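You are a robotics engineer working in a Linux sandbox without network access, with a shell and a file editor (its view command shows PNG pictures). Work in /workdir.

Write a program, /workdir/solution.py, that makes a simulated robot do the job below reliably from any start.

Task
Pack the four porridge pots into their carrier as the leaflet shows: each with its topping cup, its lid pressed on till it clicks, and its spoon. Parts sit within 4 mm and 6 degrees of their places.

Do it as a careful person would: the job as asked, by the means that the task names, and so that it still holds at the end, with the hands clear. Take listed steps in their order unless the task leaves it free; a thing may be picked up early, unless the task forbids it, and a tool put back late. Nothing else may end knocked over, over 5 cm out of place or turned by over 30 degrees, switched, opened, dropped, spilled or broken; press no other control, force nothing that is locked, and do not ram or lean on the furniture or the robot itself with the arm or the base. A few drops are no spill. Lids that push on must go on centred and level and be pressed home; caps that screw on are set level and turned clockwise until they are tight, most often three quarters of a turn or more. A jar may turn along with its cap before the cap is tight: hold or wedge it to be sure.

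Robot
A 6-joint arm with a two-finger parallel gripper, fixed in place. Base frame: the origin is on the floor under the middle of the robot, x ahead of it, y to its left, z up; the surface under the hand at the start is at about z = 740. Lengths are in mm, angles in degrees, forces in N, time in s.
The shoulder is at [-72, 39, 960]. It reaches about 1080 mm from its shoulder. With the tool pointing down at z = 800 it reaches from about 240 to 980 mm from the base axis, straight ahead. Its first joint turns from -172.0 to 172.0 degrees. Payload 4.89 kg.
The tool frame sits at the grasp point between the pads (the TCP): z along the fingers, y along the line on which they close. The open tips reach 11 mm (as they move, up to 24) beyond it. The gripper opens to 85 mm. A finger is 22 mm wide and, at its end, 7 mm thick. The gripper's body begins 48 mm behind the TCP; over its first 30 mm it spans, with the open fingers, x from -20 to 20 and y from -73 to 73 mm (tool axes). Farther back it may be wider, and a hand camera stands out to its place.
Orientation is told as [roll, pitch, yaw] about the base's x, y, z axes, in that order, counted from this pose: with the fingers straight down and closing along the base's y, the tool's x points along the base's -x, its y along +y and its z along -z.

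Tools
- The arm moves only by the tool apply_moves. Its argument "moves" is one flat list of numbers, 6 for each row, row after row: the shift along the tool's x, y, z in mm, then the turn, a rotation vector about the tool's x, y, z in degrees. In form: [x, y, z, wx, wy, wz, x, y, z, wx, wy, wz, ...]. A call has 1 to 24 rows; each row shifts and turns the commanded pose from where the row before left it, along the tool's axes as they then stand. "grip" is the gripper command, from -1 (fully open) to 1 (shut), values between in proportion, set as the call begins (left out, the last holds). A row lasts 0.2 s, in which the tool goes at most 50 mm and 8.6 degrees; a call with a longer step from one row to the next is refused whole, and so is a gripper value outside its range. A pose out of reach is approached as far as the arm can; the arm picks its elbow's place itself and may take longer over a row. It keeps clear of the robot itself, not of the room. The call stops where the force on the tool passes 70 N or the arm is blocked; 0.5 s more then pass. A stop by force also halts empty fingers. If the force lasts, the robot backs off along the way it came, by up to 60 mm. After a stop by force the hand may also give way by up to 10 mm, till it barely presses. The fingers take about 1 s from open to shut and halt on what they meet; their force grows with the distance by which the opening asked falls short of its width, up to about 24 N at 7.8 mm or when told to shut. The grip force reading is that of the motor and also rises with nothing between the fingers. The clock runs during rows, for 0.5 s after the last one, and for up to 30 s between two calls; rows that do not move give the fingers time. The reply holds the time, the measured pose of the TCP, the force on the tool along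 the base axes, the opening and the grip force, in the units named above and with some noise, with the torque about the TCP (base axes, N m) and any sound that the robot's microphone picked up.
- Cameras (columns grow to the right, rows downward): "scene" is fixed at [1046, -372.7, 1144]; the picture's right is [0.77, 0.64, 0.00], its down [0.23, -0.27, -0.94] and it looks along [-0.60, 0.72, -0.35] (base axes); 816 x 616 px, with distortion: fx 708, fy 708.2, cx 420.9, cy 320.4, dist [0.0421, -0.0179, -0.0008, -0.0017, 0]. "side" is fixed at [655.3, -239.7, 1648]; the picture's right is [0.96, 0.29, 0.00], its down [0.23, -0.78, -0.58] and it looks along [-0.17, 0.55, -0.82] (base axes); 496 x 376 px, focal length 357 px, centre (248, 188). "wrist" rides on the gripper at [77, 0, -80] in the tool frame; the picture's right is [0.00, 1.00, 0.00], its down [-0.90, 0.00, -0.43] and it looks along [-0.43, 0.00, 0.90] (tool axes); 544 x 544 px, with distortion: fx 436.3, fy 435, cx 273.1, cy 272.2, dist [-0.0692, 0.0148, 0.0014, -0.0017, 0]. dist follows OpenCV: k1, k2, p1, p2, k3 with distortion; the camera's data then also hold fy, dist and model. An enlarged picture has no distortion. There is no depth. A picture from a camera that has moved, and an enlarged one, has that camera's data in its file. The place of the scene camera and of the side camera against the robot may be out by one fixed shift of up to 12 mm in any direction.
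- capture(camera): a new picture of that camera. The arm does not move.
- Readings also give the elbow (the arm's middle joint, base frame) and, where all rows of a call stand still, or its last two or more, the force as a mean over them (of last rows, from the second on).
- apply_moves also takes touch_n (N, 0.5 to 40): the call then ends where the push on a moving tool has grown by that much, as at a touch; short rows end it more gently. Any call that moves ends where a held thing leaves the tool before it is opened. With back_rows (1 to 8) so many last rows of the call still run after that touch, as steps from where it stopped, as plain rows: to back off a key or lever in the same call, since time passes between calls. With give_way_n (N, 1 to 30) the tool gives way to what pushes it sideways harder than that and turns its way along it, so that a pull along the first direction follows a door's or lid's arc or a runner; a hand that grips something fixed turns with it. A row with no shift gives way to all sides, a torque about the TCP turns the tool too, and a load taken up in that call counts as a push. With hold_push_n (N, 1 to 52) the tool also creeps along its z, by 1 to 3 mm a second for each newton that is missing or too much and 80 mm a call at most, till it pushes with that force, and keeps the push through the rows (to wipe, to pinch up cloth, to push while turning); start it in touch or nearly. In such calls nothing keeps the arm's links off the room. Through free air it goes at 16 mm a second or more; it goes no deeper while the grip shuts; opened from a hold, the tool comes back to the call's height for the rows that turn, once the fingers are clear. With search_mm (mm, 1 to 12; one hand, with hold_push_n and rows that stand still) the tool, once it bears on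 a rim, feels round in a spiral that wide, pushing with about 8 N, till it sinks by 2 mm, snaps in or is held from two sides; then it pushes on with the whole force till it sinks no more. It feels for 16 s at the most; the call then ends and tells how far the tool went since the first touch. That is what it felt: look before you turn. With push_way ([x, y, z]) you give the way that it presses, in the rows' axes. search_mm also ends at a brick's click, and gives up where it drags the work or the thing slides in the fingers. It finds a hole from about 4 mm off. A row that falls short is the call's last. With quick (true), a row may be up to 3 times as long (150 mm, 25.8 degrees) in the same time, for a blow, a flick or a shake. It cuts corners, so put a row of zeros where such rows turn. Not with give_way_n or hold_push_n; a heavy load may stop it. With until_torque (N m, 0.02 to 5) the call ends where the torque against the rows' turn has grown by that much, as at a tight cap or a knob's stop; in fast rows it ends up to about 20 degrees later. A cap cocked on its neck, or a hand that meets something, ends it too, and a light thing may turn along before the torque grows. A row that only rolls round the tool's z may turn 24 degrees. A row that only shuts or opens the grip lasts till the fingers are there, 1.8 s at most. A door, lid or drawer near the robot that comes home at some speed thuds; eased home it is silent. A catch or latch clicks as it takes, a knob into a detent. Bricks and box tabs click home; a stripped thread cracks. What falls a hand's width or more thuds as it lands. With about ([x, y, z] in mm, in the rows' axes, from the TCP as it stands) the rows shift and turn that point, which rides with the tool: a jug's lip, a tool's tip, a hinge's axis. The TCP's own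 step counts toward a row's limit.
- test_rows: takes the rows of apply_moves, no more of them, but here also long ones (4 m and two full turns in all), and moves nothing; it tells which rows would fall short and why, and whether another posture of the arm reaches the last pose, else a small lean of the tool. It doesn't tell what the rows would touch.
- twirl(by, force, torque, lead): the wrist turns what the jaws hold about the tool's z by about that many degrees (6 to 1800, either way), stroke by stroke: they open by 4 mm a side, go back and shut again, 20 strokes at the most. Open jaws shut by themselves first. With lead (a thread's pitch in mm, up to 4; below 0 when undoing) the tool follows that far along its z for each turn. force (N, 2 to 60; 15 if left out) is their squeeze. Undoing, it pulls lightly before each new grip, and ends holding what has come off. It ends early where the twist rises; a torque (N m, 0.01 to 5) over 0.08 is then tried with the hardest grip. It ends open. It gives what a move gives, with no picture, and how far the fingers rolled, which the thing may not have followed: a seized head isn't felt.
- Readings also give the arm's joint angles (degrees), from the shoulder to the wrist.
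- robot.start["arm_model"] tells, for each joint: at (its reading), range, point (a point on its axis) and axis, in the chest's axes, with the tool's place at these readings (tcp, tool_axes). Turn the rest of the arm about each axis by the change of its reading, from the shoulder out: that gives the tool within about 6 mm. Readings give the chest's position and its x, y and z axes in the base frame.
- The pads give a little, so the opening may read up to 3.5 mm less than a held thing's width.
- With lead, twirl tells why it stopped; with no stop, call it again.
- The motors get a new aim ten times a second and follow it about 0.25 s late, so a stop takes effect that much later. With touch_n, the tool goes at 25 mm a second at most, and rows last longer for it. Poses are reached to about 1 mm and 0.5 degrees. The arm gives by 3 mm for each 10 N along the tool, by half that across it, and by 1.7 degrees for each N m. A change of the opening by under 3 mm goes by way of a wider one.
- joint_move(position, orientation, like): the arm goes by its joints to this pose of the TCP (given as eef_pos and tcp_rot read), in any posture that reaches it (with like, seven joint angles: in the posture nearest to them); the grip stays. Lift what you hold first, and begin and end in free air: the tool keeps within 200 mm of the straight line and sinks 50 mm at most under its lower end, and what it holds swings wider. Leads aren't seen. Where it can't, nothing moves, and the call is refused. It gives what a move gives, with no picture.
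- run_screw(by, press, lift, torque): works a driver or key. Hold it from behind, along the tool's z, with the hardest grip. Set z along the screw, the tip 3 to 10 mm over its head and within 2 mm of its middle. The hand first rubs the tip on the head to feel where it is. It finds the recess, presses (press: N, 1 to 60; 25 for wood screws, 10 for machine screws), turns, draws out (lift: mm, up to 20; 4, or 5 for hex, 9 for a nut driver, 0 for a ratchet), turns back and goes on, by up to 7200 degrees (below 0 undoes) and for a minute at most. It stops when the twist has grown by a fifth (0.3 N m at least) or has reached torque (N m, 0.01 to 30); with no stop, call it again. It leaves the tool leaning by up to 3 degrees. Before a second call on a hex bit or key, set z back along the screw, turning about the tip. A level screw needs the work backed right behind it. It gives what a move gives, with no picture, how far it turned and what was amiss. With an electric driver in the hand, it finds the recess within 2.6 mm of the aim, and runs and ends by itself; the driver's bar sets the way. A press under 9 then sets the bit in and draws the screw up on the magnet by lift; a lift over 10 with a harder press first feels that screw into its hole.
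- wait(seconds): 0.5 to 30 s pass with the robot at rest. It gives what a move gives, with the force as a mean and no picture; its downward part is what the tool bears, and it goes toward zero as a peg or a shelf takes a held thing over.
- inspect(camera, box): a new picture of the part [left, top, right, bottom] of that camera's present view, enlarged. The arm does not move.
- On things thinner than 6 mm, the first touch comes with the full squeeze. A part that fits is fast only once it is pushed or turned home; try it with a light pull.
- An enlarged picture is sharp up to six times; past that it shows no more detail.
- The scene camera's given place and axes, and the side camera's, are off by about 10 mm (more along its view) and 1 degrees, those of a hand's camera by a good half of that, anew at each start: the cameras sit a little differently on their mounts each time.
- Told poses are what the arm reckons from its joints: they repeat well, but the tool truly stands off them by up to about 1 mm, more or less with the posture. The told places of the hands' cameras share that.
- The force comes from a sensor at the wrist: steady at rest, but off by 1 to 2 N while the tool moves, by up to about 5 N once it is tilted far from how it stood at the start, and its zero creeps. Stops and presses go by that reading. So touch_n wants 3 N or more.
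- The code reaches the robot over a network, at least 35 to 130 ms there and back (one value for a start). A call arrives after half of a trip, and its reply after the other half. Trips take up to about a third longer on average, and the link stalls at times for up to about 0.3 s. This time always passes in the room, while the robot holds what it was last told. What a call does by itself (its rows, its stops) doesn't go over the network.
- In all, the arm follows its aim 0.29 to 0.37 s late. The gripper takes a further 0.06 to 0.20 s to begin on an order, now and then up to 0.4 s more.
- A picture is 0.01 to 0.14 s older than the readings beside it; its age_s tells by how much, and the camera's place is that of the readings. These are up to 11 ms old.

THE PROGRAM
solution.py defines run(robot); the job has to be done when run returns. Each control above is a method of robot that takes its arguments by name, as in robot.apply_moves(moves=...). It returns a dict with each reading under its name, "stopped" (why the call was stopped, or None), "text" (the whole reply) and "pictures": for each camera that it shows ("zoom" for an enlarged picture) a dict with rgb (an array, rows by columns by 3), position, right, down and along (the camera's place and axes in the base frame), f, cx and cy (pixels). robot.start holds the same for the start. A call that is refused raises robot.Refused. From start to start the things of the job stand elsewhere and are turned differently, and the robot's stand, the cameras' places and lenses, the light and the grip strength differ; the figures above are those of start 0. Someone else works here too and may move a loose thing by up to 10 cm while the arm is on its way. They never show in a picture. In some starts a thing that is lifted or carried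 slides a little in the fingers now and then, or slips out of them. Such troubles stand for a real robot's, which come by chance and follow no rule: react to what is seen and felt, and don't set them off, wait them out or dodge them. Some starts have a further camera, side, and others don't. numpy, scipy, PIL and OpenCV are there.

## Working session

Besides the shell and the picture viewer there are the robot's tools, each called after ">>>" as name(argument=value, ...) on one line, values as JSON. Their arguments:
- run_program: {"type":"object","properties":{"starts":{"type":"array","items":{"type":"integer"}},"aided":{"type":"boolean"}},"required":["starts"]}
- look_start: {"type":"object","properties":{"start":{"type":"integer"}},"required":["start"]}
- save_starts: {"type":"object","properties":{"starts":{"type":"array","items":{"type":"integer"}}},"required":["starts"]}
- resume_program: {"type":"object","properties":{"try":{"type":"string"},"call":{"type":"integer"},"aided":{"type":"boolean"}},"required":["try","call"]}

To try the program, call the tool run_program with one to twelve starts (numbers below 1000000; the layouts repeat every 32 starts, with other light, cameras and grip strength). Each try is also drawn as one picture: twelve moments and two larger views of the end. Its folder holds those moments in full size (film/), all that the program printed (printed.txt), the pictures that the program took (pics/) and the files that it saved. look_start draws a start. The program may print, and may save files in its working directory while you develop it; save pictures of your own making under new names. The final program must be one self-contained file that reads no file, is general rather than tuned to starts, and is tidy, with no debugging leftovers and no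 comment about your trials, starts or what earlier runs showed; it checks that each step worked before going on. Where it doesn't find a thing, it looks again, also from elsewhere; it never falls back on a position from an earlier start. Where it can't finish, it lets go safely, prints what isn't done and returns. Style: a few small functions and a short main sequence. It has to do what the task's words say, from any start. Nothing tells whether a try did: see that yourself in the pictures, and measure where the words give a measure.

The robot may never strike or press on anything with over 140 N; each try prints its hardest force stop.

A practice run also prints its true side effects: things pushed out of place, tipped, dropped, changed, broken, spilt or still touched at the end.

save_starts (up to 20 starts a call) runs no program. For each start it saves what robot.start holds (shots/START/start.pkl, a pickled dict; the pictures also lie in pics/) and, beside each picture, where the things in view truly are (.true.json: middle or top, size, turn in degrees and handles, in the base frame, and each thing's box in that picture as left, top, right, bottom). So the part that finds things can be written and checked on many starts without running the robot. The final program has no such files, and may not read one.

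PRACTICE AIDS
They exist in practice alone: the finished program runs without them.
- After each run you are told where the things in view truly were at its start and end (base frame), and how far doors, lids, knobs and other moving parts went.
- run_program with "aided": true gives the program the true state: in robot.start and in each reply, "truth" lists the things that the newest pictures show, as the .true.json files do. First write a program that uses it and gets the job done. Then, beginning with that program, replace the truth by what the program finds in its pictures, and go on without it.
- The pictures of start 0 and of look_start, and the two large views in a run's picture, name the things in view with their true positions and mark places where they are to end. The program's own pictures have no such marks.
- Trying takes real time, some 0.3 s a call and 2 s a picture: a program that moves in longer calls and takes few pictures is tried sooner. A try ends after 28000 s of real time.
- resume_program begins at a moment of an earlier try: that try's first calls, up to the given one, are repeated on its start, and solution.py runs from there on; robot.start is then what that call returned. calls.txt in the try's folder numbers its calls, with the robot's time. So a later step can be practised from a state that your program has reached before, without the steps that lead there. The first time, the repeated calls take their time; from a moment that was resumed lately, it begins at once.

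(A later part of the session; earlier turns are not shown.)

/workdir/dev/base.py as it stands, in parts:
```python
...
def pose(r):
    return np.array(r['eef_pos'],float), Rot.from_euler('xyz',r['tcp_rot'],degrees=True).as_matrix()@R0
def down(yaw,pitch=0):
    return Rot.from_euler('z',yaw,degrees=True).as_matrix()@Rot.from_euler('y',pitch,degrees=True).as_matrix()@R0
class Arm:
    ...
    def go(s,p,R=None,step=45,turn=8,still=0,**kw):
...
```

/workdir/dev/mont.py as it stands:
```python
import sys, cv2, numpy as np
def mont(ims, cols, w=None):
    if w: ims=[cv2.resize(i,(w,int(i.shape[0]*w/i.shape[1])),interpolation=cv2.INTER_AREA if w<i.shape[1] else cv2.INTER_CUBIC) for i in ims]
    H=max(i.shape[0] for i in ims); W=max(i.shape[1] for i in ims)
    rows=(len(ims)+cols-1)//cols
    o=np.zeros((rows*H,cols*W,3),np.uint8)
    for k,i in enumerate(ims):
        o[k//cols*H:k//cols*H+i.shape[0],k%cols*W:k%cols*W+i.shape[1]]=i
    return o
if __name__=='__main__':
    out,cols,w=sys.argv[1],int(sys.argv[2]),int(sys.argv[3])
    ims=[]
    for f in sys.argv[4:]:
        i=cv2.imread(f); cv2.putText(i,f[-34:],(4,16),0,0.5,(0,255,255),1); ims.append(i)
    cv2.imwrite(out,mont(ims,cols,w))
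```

View /workdir/view/a.png

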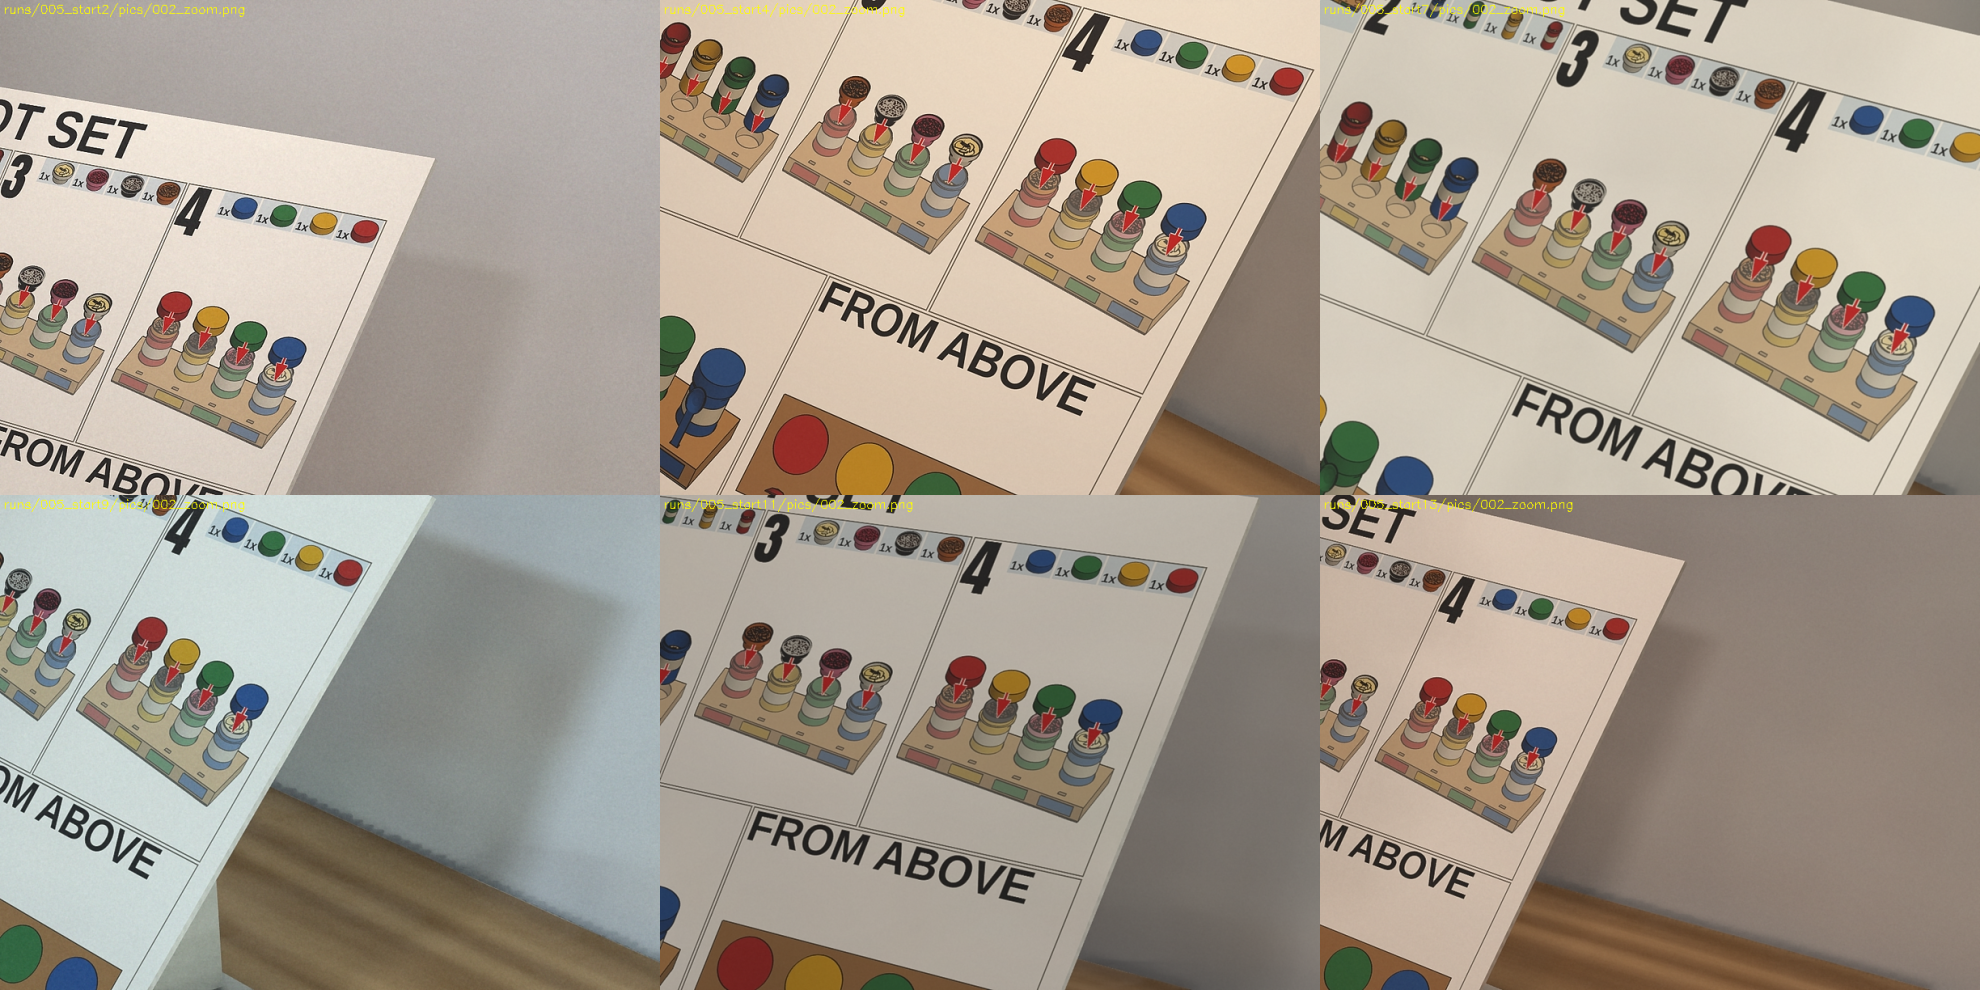

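```bash
cd /workdir; cat dev/base.py > solution.py; cat >> solution.py <<'E'
def proj(c,P):
    d=np.asarray(P)-c['position']; z=d@c['along']
    return np.array([c['cx']+c['f']*(d@c['right'])/z,c['cy']+c['f']*(d@c['down'])/z])
def zoom(robot,c,name,P,half,asp=1):
    u,v=proj(c,P); h=half*c['f']/((np.asarray(P)-c['position'])@c['along'])
    return robot.inspect(camera=name,box=[int(u-h*asp),int(v-h),int(u+h*asp),int(v+h)])
def run(robot):
    a=Arm(robot)
    T=robot.start['truth']
    pot=np.array([349,482,782.]);cup=np.array([383,381,754.]);sp=np.array([573,159,804.]);lid=np.array([800,273,760.])
    def view(P,yaw,pitch,dist,half):
        R=down(yaw,pitch); al=R@np.array([-0.4307,0,0.9024])
        p=P-al*dist-R@np.array([77,0,-80.])
        a.go([p[0],p[1],max(a.p[2],950)],R); a.go(p,R,still=2)
        c=robot.capture(camera='wrist')['pictures']['wrist']
        zoom(robot,c,'wrist',P,half)
        a.go([p[0],p[1],960])
    view(pot,45,25,230,50)
    view(pot,45,-35,230,62)
    view(cup,45,25,200,40)
    view(cup,45,-35,220,40)
    view(sp,45,-35,230,70)
    view(sp,-45,-35,230,70)
    view(sp,45,25,200,40)
    view(lid,20,-35,250,42)
    view(np.array([499,467,773.]),45,10,170,85)
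E
```

```text
(no output)
```

>>> run_program(starts=[4], aided=true)

```text
start 4: the program ran to its end; ended at 52 s after 45 calls; force stops 0; side effects: none; picture: runs/006_start4/film.png
truly, at the start (base frame, mm): pot carrier middle [499.0, 467.0, 756.0], turned -45.0 degrees; porridge pot middle [74.0, 598.0, 782.0], turned -124.0 degrees; hazelnut cup middle [208.0, 651.0, 764.0], turned 52.0 degrees; porridge spoon middle [213.0, 535.0, 804.0], turned -45.0 degrees; porridge pot middle [409.0, 798.0, 782.0], turned -28.0 degrees; chocolate cup middle [664.0, 295.0, 764.0], turned 20.0 degrees; porridge spoon middle [142.0, 606.0, 804.0], turned -45.0 degrees; porridge pot middle [184.0, 782.0, 787.0], turned -128.0 degrees; raspberry cup middle [472.0, 659.0, 754.0], turned 49.0 degrees; porridge spoon middle [573.0, 159.0, 804.0], turned -45.0 degrees; porridge pot middle [349.0, 482.0, 782.0], turned 133.0 degrees; banana cup middle [383.0, 381.0, 754.0], turned 42.0 degrees; porridge spoon middle [644.0, 89.0, 804.0], turned -45.0 degrees; pot lid middle [713.0, 401.0, 756.0], turned 116.0 degrees; pot lid middle [800.0, 273.0, 760.0], turned -125.0 degrees; pot lid middle [870.0, 167.0, 750.0], turned 155.0 degrees
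truly, at the end (base frame, mm): pot carrier middle [499.0, 467.0, 756.0], turned -45.0 degrees; porridge pot middle [74.0, 598.0, 782.0], turned -124.0 degrees; hazelnut cup middle [208.0, 651.0, 764.0], turned 52.0 degrees; porridge spoon middle [213.0, 535.0, 804.0], turned -45.0 degrees; porridge pot middle [409.0, 798.0, 782.0], turned -28.0 degrees; chocolate cup middle [664.0, 295.0, 764.0], turned 20.0 degrees; porridge spoon middle [142.0, 606.0, 804.0], turned -45.0 degrees; porridge pot middle [184.0, 782.0, 787.0], turned -128.0 degrees; raspberry cup middle [472.0, 659.0, 754.0], turned 49.0 degrees; porridge spoon middle [573.0, 159.0, 804.0], turned -45.0 degrees; porridge pot middle [349.0, 482.0, 782.0], turned 133.0 degrees; banana cup middle [383.0, 381.0, 754.0], turned 42.0 degrees; porridge spoon middle [644.0, 89.0, 804.0], turned -45.0 degrees; pot lid middle [713.0, 401.0, 756.0], turned 116.0 degrees; pot lid middle [800.0, 273.0, 760.0], turned -125.0 degrees; pot lid middle [870.0, 167.0, 750.0], turned 155.0 degrees
 22.0, 1359.0] | joints allow a turn about the tool's z of: [180.0, -160.0] | chest position: [-0.2, 0.0, 960.0] | chest axes: [[1.0, 0.0, 0.0], [0.0, 1.0, 0.0], [0.0, 0.0, 1.0]]
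go [697.9 235.8 861.7] -> time_s: 43.1 | eef_pos: [697.7, 236.3, 861.7] | tcp_rot: [-0.1, -35.0, 20.0] | ft_force: [-0.5, -1.1, 0.7] | mean force: [-0.37, -0.86, 0.38] | torque: [0.16, 0.02, 0.09] | width: 85.3 | gripper_force: 0.0 | joint angles: [6.1, 30.8, 0.0, 114.3, 179.3, 82.3, -11.4] | elbow: [275.0, 30.0, 1325.0] | joints allow a turn about the tool's z of: [180.0, -160.0] | chest position: [-0.2, 0.0, 960.0] | chest axes: [[1.0, 0.0, 0.0], [0.0, 1.0, 0.0], [0.0, 0.0, 1.0]]
go [697.9 235.8 960. ] -> time_s: 44.6 | eef_pos: [698.1, 235.7, 959.6] | tcp_rot: [-0.1, -35.0, 20.0] | ft_force: [-0.1, -0.5, -0.8] | torque: [0.14, -0.05, 0.03] | width: 85.3 | gripper_force: 0.1 | joint angles: [6.1, 20.1, 0.0, 110.9, 165.2, 82.2, -11.5] | elbow: [205.0, 21.8, 1358.9] | joints allow a turn about the tool's z of: [180.0, -160.0] | chest position: [-0.2, 0.0, 960.0] | chest axes: [[1.0, 0.0, 0.0], [0.0, 1.0, 0.0], [0.0, 0.0, 1.0]]
go [510.6 478.6 959.6] -> time_s: 47.7 | eef_pos: [510.7, 477.3, 961.4] | tcp_rot: [0.3, 9.7, 45.1] | ft_force: [0.5, 0.5, -0.7] | torque: [-0.1, 0.07, 0.01] | width: 85.3 | gripper_force: 0.1 | joint angles: [35.4, 29.7, 0.0, 77.0, 97.1, 91.3, -9.5] | elbow: [227.2, 126.9, 1329.0] | joints allow a turn about the tool's z of: [180.0, -160.0] | chest position: [-0.2, 0.0, 960.0] | chest axes: [[1.0, 0.0, 0.0], [0.0, 1.0, 0.0], [0.0, 0.0, 1.0]]
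go [510.6 478.6 844.6] -> time_s: 50.3 | eef_pos: [510.5, 478.8, 844.7] | tcp_rot: [0.0, 10.2, 45.0] | ft_force: [-0.1, 1.3, 0.1] | mean force: [0.32, 1.0, -0.09] | torque: [-0.19, -0.02, 0.05] | width: 85.3 | gripper_force: 0.2 | joint angles: [35.6, 36.5, 0.0, 84.4, 110.8, 91.7, -9.3] | elbow: [261.1, 152.9, 1302.1] | joints allow a turn about the tool's z of: [180.0, -160.0] | chest position: [-0.2, 0.0, 960.0] | chest axes: [[1.0, 0.0, 0.0], [0.0, 1.0, 0.0], [0.0, 0.0, 1.0]]
go [510.6 478.6 960. ] -> time_s: 51.8 | eef_pos: [510.0, 478.3, 959.5] | tcp_rot: [0.0, 10.2, 45.0] | ft_force: [0.0, 1.1, -0.5] | torque: [-0.18, 0.01, 0.01] | width: 85.3 | gripper_force: 0.0 | joint angles: [35.6, 30.0, 0.0, 76.7, 96.7, 91.7, -9.3] | elbow: [229.1, 128.9, 1328.0] | joints allow a turn about the tool's z of: [180.0, -160.0] | chest position: [-0.2, 0.0, 960.0] | chest axes: [[1.0, 0.0, 0.0], [0.0, 1.0, 0.0], [0.0, 0.0, 1.0]]
```

```bash
cd /workdir; ls runs/006_start4/pics | grep png | tr '\n' ' '; python3 dev/mont.py view/a.png 3 600 $(ls runs/006_start4/pics/*zoom.png)
```

```text
000_scene.png 000_side.png 000_wrist.png 003_wrist.png 004_zoom.png 009_wrist.png 010_zoom.png 015_wrist.png 016_zoom.png 021_wrist.png 022_zoom.png 027_wrist.png 028_zoom.png 033_wrist.png 034_zoom.png 039_wrist.png 040_zoom.png 045_wrist.png 046_zoom.png 051_wrist.png 052_zoom.png 
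```

View /workdir/view/a.png

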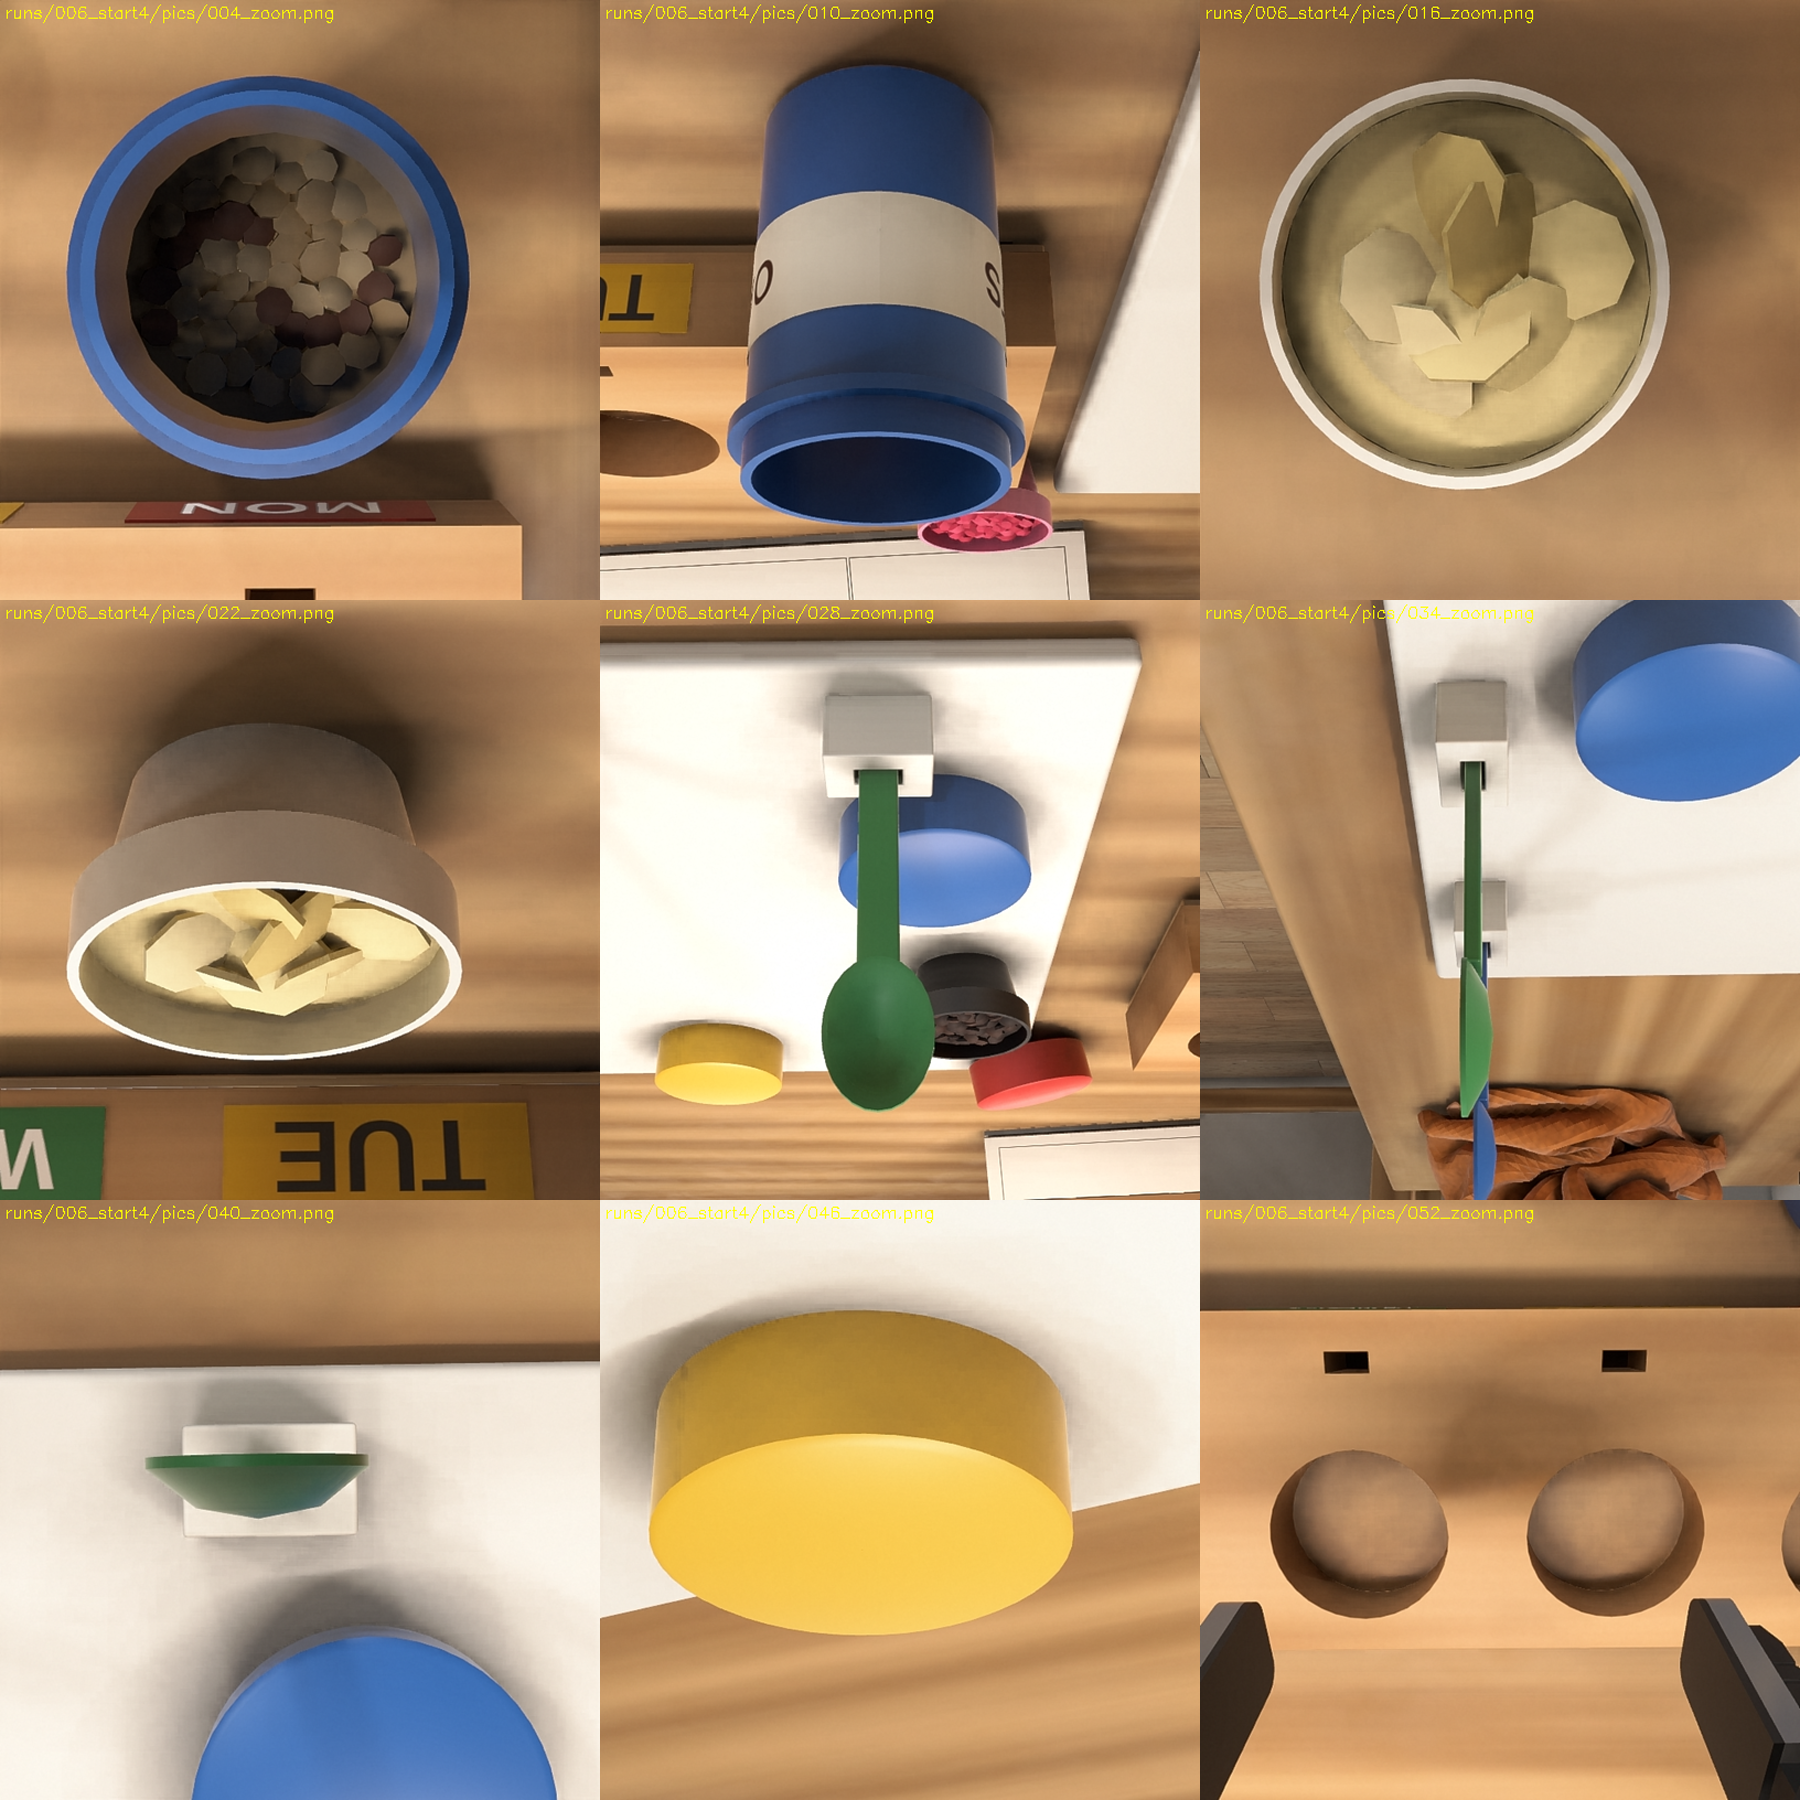

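```bash
cd /workdir; cat > dev/meas.py <<'E'
import json,cv2,numpy as np,sys
from scipy.optimize import least_squares
from scipy.spatial.transform import Rotation as Rot
from scipy.ndimage import gaussian_filter1d
D='runs/006_start4/pics/'
def load(n):
    c=json.load(open(D+n+'.json')); im=cv2.imread(D+n+'.png')
    return dict(im=im,C=np.array(c['position']),R=np.array([c['right'],c['down'],c['along']]).T,f=c['f'],cx=c['cx'],cy=c['cy'])
def proj(v,P,d):
    R=v['R']@Rot.from_rotvec(d[3:]/100).as_matrix(); C=v['C']+v['R']@d[:3]
    q=(P-C)@R; return np.c_[v['cx']+v['f']*q[:,0]/q[:,2],v['cy']+v['f']*q[:,1]/q[:,2]]
def arc(c,r,z,a0,a1,n=40):
    a=np.radians(np.linspace(a0,a1,n)); return np.c_[c[0]+r*np.cos(a),c[1]+r*np.sin(a),z+0*a]
def seg(A,B,n=8): return np.linspace(A,B,n+2)[1:-1]
P=dict(px=349,py=482,cx=383,cy=381,lx=800,ly=273,kx=499,ky=467,kyaw=-45,
 neck=25.5,inner=23.5,fl=29,flz1=75,flz0=72,rb=24.5,lab0=28,lab1=55,rl0=25.5,rl1=25.6,
 cr=26,cin=24.3,colz=18,cb=20.5,lr=29.5,pitch=78,hy=12,hr=26.5,sy=-36,sw=6.2,st=3.2,fz=748,half=52,
 d0=0,d1=0,d2=0,d3=0,d4=0,d5=0)
K=list(P)
def curves(p):
    o=[];pc=(p['px'],p['py']);cc=(p['cx'],p['cy']);lc=(p['lx'],p['ly'])
    for r,z in((p['neck'],85),(p['inner'],85),(p['fl'],p['flz1'])): o.append(('004_zoom',arc(pc,r,740+z,0,350)))
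    for r,z in((p['neck'],85),(p['inner'],85)): o.append(('010_zoom',arc(pc,r,740+z,0,350)))
    for r,z,w in((p['fl'],p['flz1'],90),(p['fl'],p['flz0'],80),(p['rb'],0,70),(p['rl0'],p['lab0'],70),(p['rl1'],p['lab1'],70)): o.append(('010_zoom',arc(pc,r,740+z,225-w,225+w)))
    for n in('016_zoom','022_zoom'):
        for r in(p['cr'],p['cin']): o.append((n,arc(cc,r,768,0,350)))
    for r,z in((p['cr'],p['colz']),(p['cb'],0)): o.append(('022_zoom',arc(cc,r,740+z,150,300)))
    o.append(('046_zoom',arc(lc,p['lr'],770,-80,120)));o.append(('046_zoom',arc(lc,p['lr'],750,125,275)))
    Q=Rot.from_euler('z',p['kyaw'],degrees=True).as_matrix();k=np.array([p['kx'],p['ky'],0])
    W=lambda X:X@Q.T+k
    for s in(-.5,.5):
        x=s*p['pitch']
        o.append(('052_zoom',W(arc((x,p['hy']),p['hr'],773,0,350))))
        o.append(('052_zoom',W(arc((x,p['hy']),p['hr'],p['fz'],20,160))))
        c=[[x+a*p['sw'],p['sy']+b*p['st'],773] for a,b in((-1,-1),(1,-1),(1,1),(-1,1))]
        for i in range(4): o.append(('052_zoom',W(seg(c[i],c[i-1]))))
    for s in(-1,1): o.append(('052_zoom',W(seg([-60,s*p['half'],773],[60,s*p['half'],773],20))))
    return o
V={n:load(n) for n,_ in curves(P)}
x0=np.array([P[k] for k in K],float);x=x0.copy()
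def uv(x):
    p=dict(zip(K,x)); return [proj(V[n],X,x[-6:]) for n,X in curves(p)]
names=[n for n,_ in curves(P)]
w=np.array([1/0.3 if k in('px','py','cx','cy','lx','ly','kx','ky') else 0.05 for k in K])
for it,rng in enumerate([30,25,20,14,10,8,6,4,3,3,3]):
    tg=[];nn=[]
    for n,u in zip(names,uv(x)):
        t=np.gradient(u,axis=0);t/=np.linalg.norm(t,axis=1)[:,None];N=np.c_[t[:,1],-t[:,0]]
        s=np.arange(-rng-3,rng+3.01,.25);g=(u[:,None]+s[None,:,None]*N[:,None]).astype(np.float32)
        pr=np.sqrt(cv2.remap(V[n]['im'].astype(np.float32),g[...,0],g[...,1],1)+5)
        e=np.linalg.norm(gaussian_filter1d(pr,4,axis=1,order=1),axis=2)*np.exp(-.5*(s/rng)**2)
        tg.append(u+s[e.argmax(1)][:,None]*N);nn.append(N)
    tg=np.vstack(tg);nn=np.vstack(nn)
    ww=w.copy()
    if it<4: ww[9:-6]=10
    r=least_squares(lambda x:np.r_[((np.vstack(uv(x))-tg)*nn).sum(1),(x-x0)*ww*2],x,loss='cauchy',f_scale=max(1,rng/5));x=r.x
print({k:round(float(v),2) for k,v in zip(K,x)},np.median(abs(r.fun)))
for n,u in zip(names,uv(x)):
    for a in u: cv2.circle(V[n]['im'],(int(a[0]*16),int(a[1]*16)),20,(255,0,255),-1,shift=4)
sys.path.insert(0,'dev');from mont import mont
cv2.imwrite('view/a.png',mont([v['im'] for v in V.values()],3))
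E
python3 dev/meas.py
```

```text
{'px': 348.63, 'py': 479.25, 'cx': 383.04, 'cy': 376.11, 'lx': 797.67, 'ly': 267.88, 'kx': 498.99, 'ky': 462.89, 'kyaw': -45.0, 'neck': 26.33, 'inner': 26.33, 'fl': 27.64, 'flz1': 77.21, 'flz0': 77.17, 'rb': 24.39, 'lab0': 35.1, 'lab1': 60.48, 'rl0': 28.8, 'rl1': 29.1, 'cr': 26.08, 'cin': 26.09, 'colz': 17.9, 'cb': 19.09, 'lr': 29.3, 'pitch': 79.64, 'hy': 14.34, 'hr': 27.57, 'sy': -41.71, 'sw': 6.28, 'st': 0.0, 'fz': 773.05, 'half': 53.09, 'd0': -0.3, 'd1': -0.9, 'd2': -6.98, 'd3': -0.58, 'd4': 0.81, 'd5': 0.65} 0.3876916797768627
```

View /workdir/view/a.png

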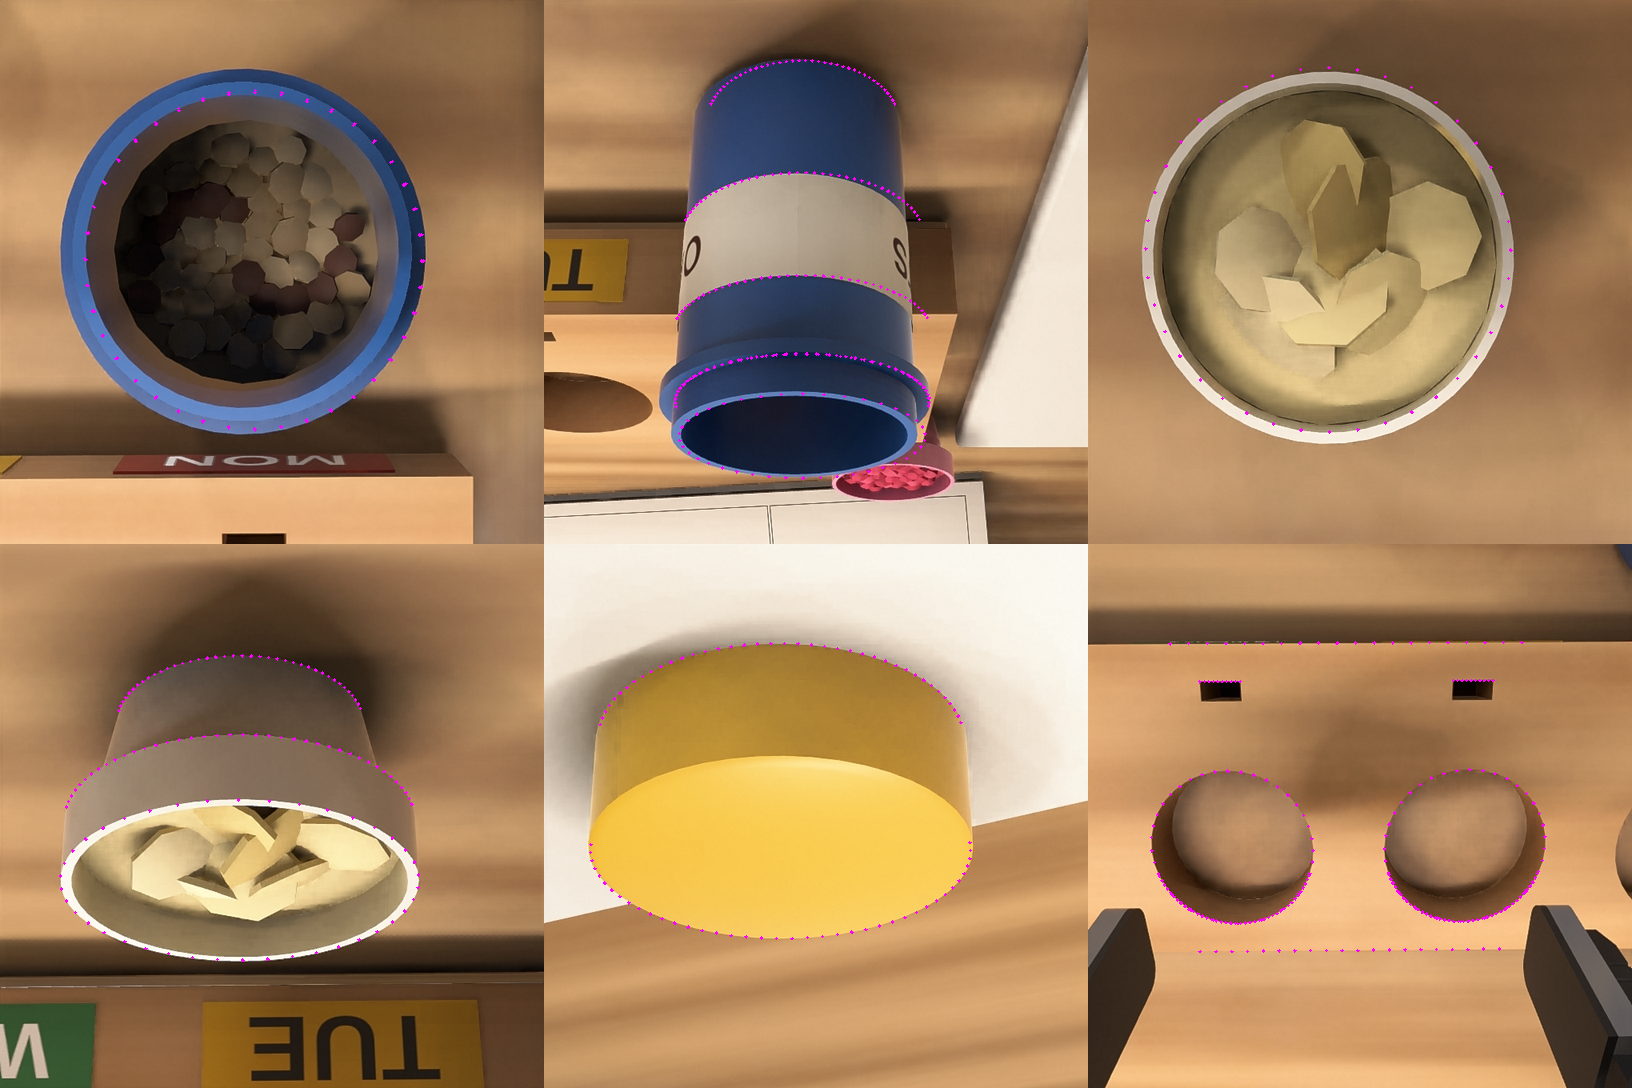

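```bash
cd /workdir; python3 - <<'E'
s=open('dev/meas.py').read()
s=s.replace("for it,rng in enumerate([30,25,20,14,10,8,6,4,3,3,3]):","""
def circ(x,y,r): return [(x-r,y),(x+r,y),(x,y-r),(x,y+r)]
H={0:circ(243.5,251.5,170),1:circ(243,251.5,156.5),2:circ(243.5,251.5,182.5),3:[(128,435),(373,435),(250,392),(250,476)],4:[(138,435),(364,435)],
5:[(250,354)],6:[(250,338)],7:[(250,60)],8:[(252,172),(144,216),(360,216)],9:[(252,276),(135,322),(368,320)],10:circ(240,257,185),11:circ(240,257,174),
12:[(61,336),(418,336),(240,255),(240,416)],13:[(72,336),(407,336)],14:[(240,190)],15:[(240,111),(120,163),(361,163)],16:[(46,303),(428,303),(238,394)],17:[(238,100)],
18:[(64,303),(225,303),(140,227),(150,379)],19:[(155,355)],20:[(112,147)],21:[(132,138)],22:[(153,147)],23:[(132,157)]}
H[20],H[22]=H[22],H[20]
H[21],H[23]=H[21],H[23]
def hres(x):
    U=uv(x);o=[]
    for i,pts in H.items():
        if i>19: continue
        A,B=U[i][:-1],U[i][1:]
        for q in pts:
            t=np.clip(((q-A)*(B-A)).sum(1)/((B-A)**2).sum(1),0,1); o.append(np.linalg.norm(A+t[:,None]*(B-A)-q,axis=1).min())
    return np.r_[o,(x-x0)*w*2]
x0[K.index('sy')]=-38.3;x0[K.index('pitch')]=80;x0[K.index('hy')]=14;x=x0.copy()
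r=least_squares(hres,x);x=r.x;print(np.round(r.fun[:-len(K)],1))
for it,rng in enumerate([0,0,0,0,4,3,3,2,2]):
    if rng==0: continue""")
open('dev/meas.py','w').write(s)
E
python3 dev/meas.py
```

```text
[0.3 0.5 1.4 0.6 0.5 0.4 1.2 0.9 0.4 0.5 1.4 1.3 0.6 0.3 2.6 1.1 0.9 0.3
 0.  0.  0.  0.1 0.7 0.6 3.1 2.8 1.1 0.1 0.1 0.4 0.4 0.2 0.2 0.3 0.5 1.
 0.4 2.  0.3 0.6 0.1 0.  3.1 0.3 2.7 2.2 0.4 2.9 2.4 0.2 0.2 0.2 0.4 0.2]
{'px': 348.27, 'py': 479.68, 'cx': 383.27, 'cy': 379.56, 'lx': 799.71, 'ly': 270.92, 'kx': 498.93, 'ky': 465.08, 'kyaw': -120.7, 'neck': 25.82, 'inner': 23.76, 'fl': 28.74, 'flz1': 78.26, 'flz0': 75.27, 'rb': 21.65, 'lab0': 35.61, 'lab1': 60.3, 'rl0': 25.94, 'rl1': 25.88, 'cr': 25.8, 'cin': 24.22, 'colz': 18.1, 'cb': 18.45, 'lr': 28.82, 'pitch': 8.19, 'hy': 40.04, 'hr': 26.74, 'sy': -38.83, 'sw': 7.01, 'st': 2.35, 'fz': 753.4, 'half': 52.27, 'd0': 2.37, 'd1': 0.4, 'd2': -1.37, 'd3': -0.65, 'd4': 0.59, 'd5': 0.64} 0.25360624695607314
```

View /workdir/view/a.png

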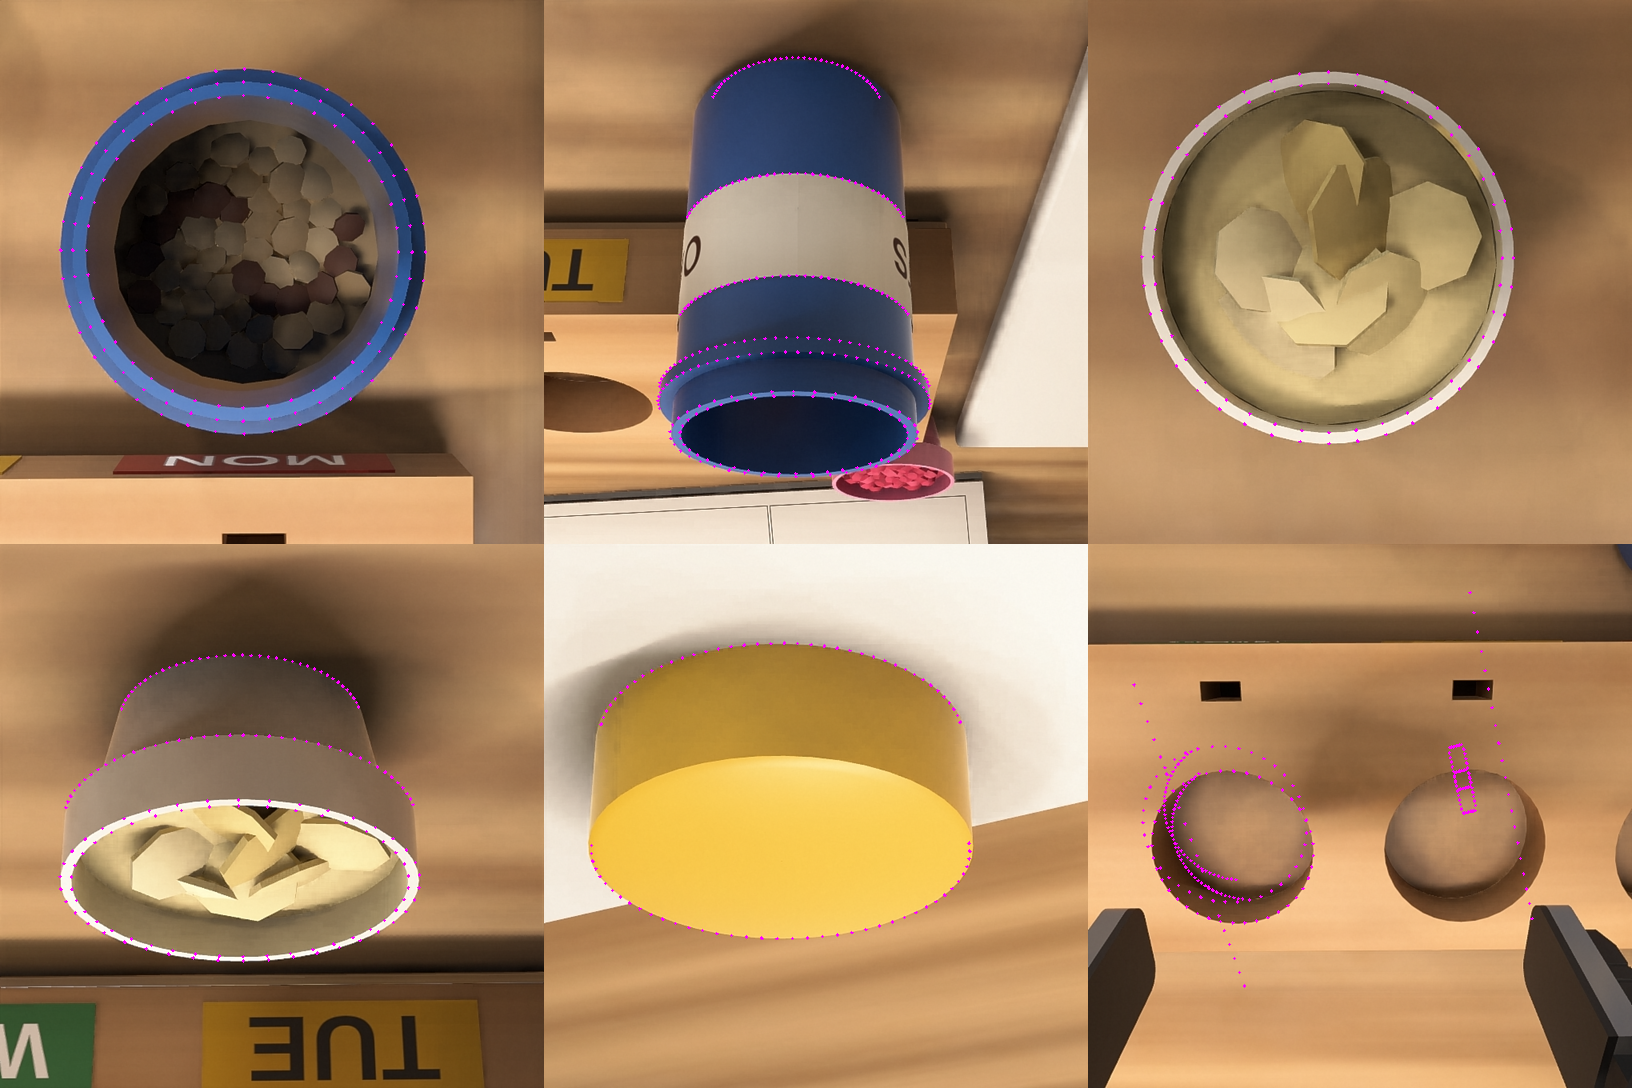

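```bash
cd /workdir; sed -i "s/        print('go',np.round(p,1).*/        log('go',np.round(p,1),'->',[s.r.get(k) for k in ('time_s','eef_pos','tcp_rot','ft_force','width','gripper_force','stopped')],[l for l in s.r['text'].split('\\\\n') if l.split(':')[0] not in KNOWN])/" dev/base.py; cat >> dev/base.py <<'E'
KNOWN={'time_s','eef_pos','tcp_rot','ft_force','torque','width','gripper_force','joint angles','elbow','chest position','chest axes',"joints allow a turn about the tool's z of"}
def log(*a):
    print(*a,file=open('log.txt','a'))
def proj(c,P):
    d=np.asarray(P)-c['position']; z=d@c['along']
    return np.array([c['cx']+c['f']*(d@c['right'])/z,c['cy']+c['f']*(d@c['down'])/z])
def zoom(robot,c,name,P,half,asp=1):
    u,v=proj(c,P); h=half*c['f']/((np.asarray(P)-c['position'])@c['along'])
    return robot.inspect(camera=name,box=[max(0,int(u-h*asp)),max(0,int(v-h)),int(u+h*asp),int(v+h)])
E
cat dev/base.py > solution.py; cat >> solution.py <<'E'
def run(robot):
    a=Arm(robot); c=robot.start['pictures']['scene']
    zoom(robot,c,'scene',[349,482,782.],52,4/3)
    zoom(robot,c,'scene',[644,89,804.],70,4/3)
    zoom(robot,c,'scene',[664,295,764.],40,4/3)
    P=np.array([720,200,900.])
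    az=np.degrees(np.arctan2(*(P-c['position'])[1::-1]))
    for yaw,g in((az-90,-1),(az-90,1),(az-180,-1),(az-180,1),(az-180,-0.4)):
        a.go(P,down(yaw),grip=g,still=6); zoom(robot,c,'scene',P+[0,0,80],120,4/3)
    a.go([720,200,800],down(20),still=2)
    for d in(0.3,0.3,1,1,-2):
        a.go(a.p+[d,0,0],still=0)
    for d in(0.3,0.3,1,1,-2):
        a.go(a.p+[d,0,0],still=2)
    for w in(85,70,59,52,30,6,0):
        a.go([720,200,780],down(20),grip=1-2*w/85,still=6)
        a.go([720,200,750],step=1.5,touch_n=4,still=0)
        r=robot.wait(seconds=0.5); log(r['eef_pos'],r['ft_force'],r['width']); a.p,a.R=pose(r)
    a.go([720,200,900])
E
```

```text
(no output)
```

>>> run_program(starts=[4])

```text
start 4: the program ran to its end; ended at 72 s after 46 calls; force stops 0; side effects: none; picture: runs/007_start4/film.png
truly, at the start (base frame, mm): pot carrier middle [499.0, 467.0, 756.0], turned -45.0 degrees; porridge pot middle [74.0, 598.0, 782.0], turned -124.0 degrees; hazelnut cup middle [208.0, 651.0, 764.0], turned 52.0 degrees; porridge spoon middle [213.0, 535.0, 804.0], turned -45.0 degrees; porridge pot middle [409.0, 798.0, 782.0], turned -28.0 degrees; chocolate cup middle [664.0, 295.0, 764.0], turned 20.0 degrees; porridge spoon middle [142.0, 606.0, 804.0], turned -45.0 degrees; porridge pot middle [184.0, 782.0, 787.0], turned -128.0 degrees; raspberry cup middle [472.0, 659.0, 754.0], turned 49.0 degrees; porridge spoon middle [573.0, 159.0, 804.0], turned -45.0 degrees; porridge pot middle [349.0, 482.0, 782.0], turned 133.0 degrees; banana cup middle [383.0, 381.0, 754.0], turned 42.0 degrees; porridge spoon middle [644.0, 89.0, 804.0], turned -45.0 degrees; pot lid middle [713.0, 401.0, 756.0], turned 116.0 degrees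; pot lid middle [800.0, 273.0, 760.0], turned -125.0 degrees; pot lid middle [870.0, 167.0, 750.0], turned 155.0 degrees
truly, at the end (base frame, mm): pot carrier middle [499.0, 467.0, 756.0], turned -45.0 degrees; porridge pot middle [74.0, 598.0, 782.0], turned -124.0 degrees; hazelnut cup middle [208.0, 651.0, 764.0], turned 52.0 degrees; porridge spoon middle [213.0, 535.0, 804.0], turned -45.0 degrees; porridge pot middle [409.0, 798.0, 782.0], turned -28.0 degrees; chocolate cup middle [664.0, 295.0, 764.0], turned 20.0 degrees; porridge spoon middle [142.0, 606.0, 804.0], turned -45.0 degrees; porridge pot middle [184.0, 782.0, 787.0], turned -128.0 degrees; raspberry cup middle [472.0, 659.0, 754.0], turned 49.0 degrees; porridge spoon middle [573.0, 159.0, 804.0], turned -45.0 degrees; porridge pot middle [349.0, 482.0, 782.0], turned 133.0 degrees; banana cup middle [383.0, 381.0, 754.0], turned 42.0 degrees; porridge spoon middle [644.0, 89.0, 804.0], turned -45.0 degrees; pot lid middle [713.0, 400.0, 756.0], turned 116.0 degrees; pot lid middle [800.0, 273.0, 760.0], turned -125.0 degrees; pot lid middle [870.0, 167.0, 750.0], turned 155.0 degrees
```

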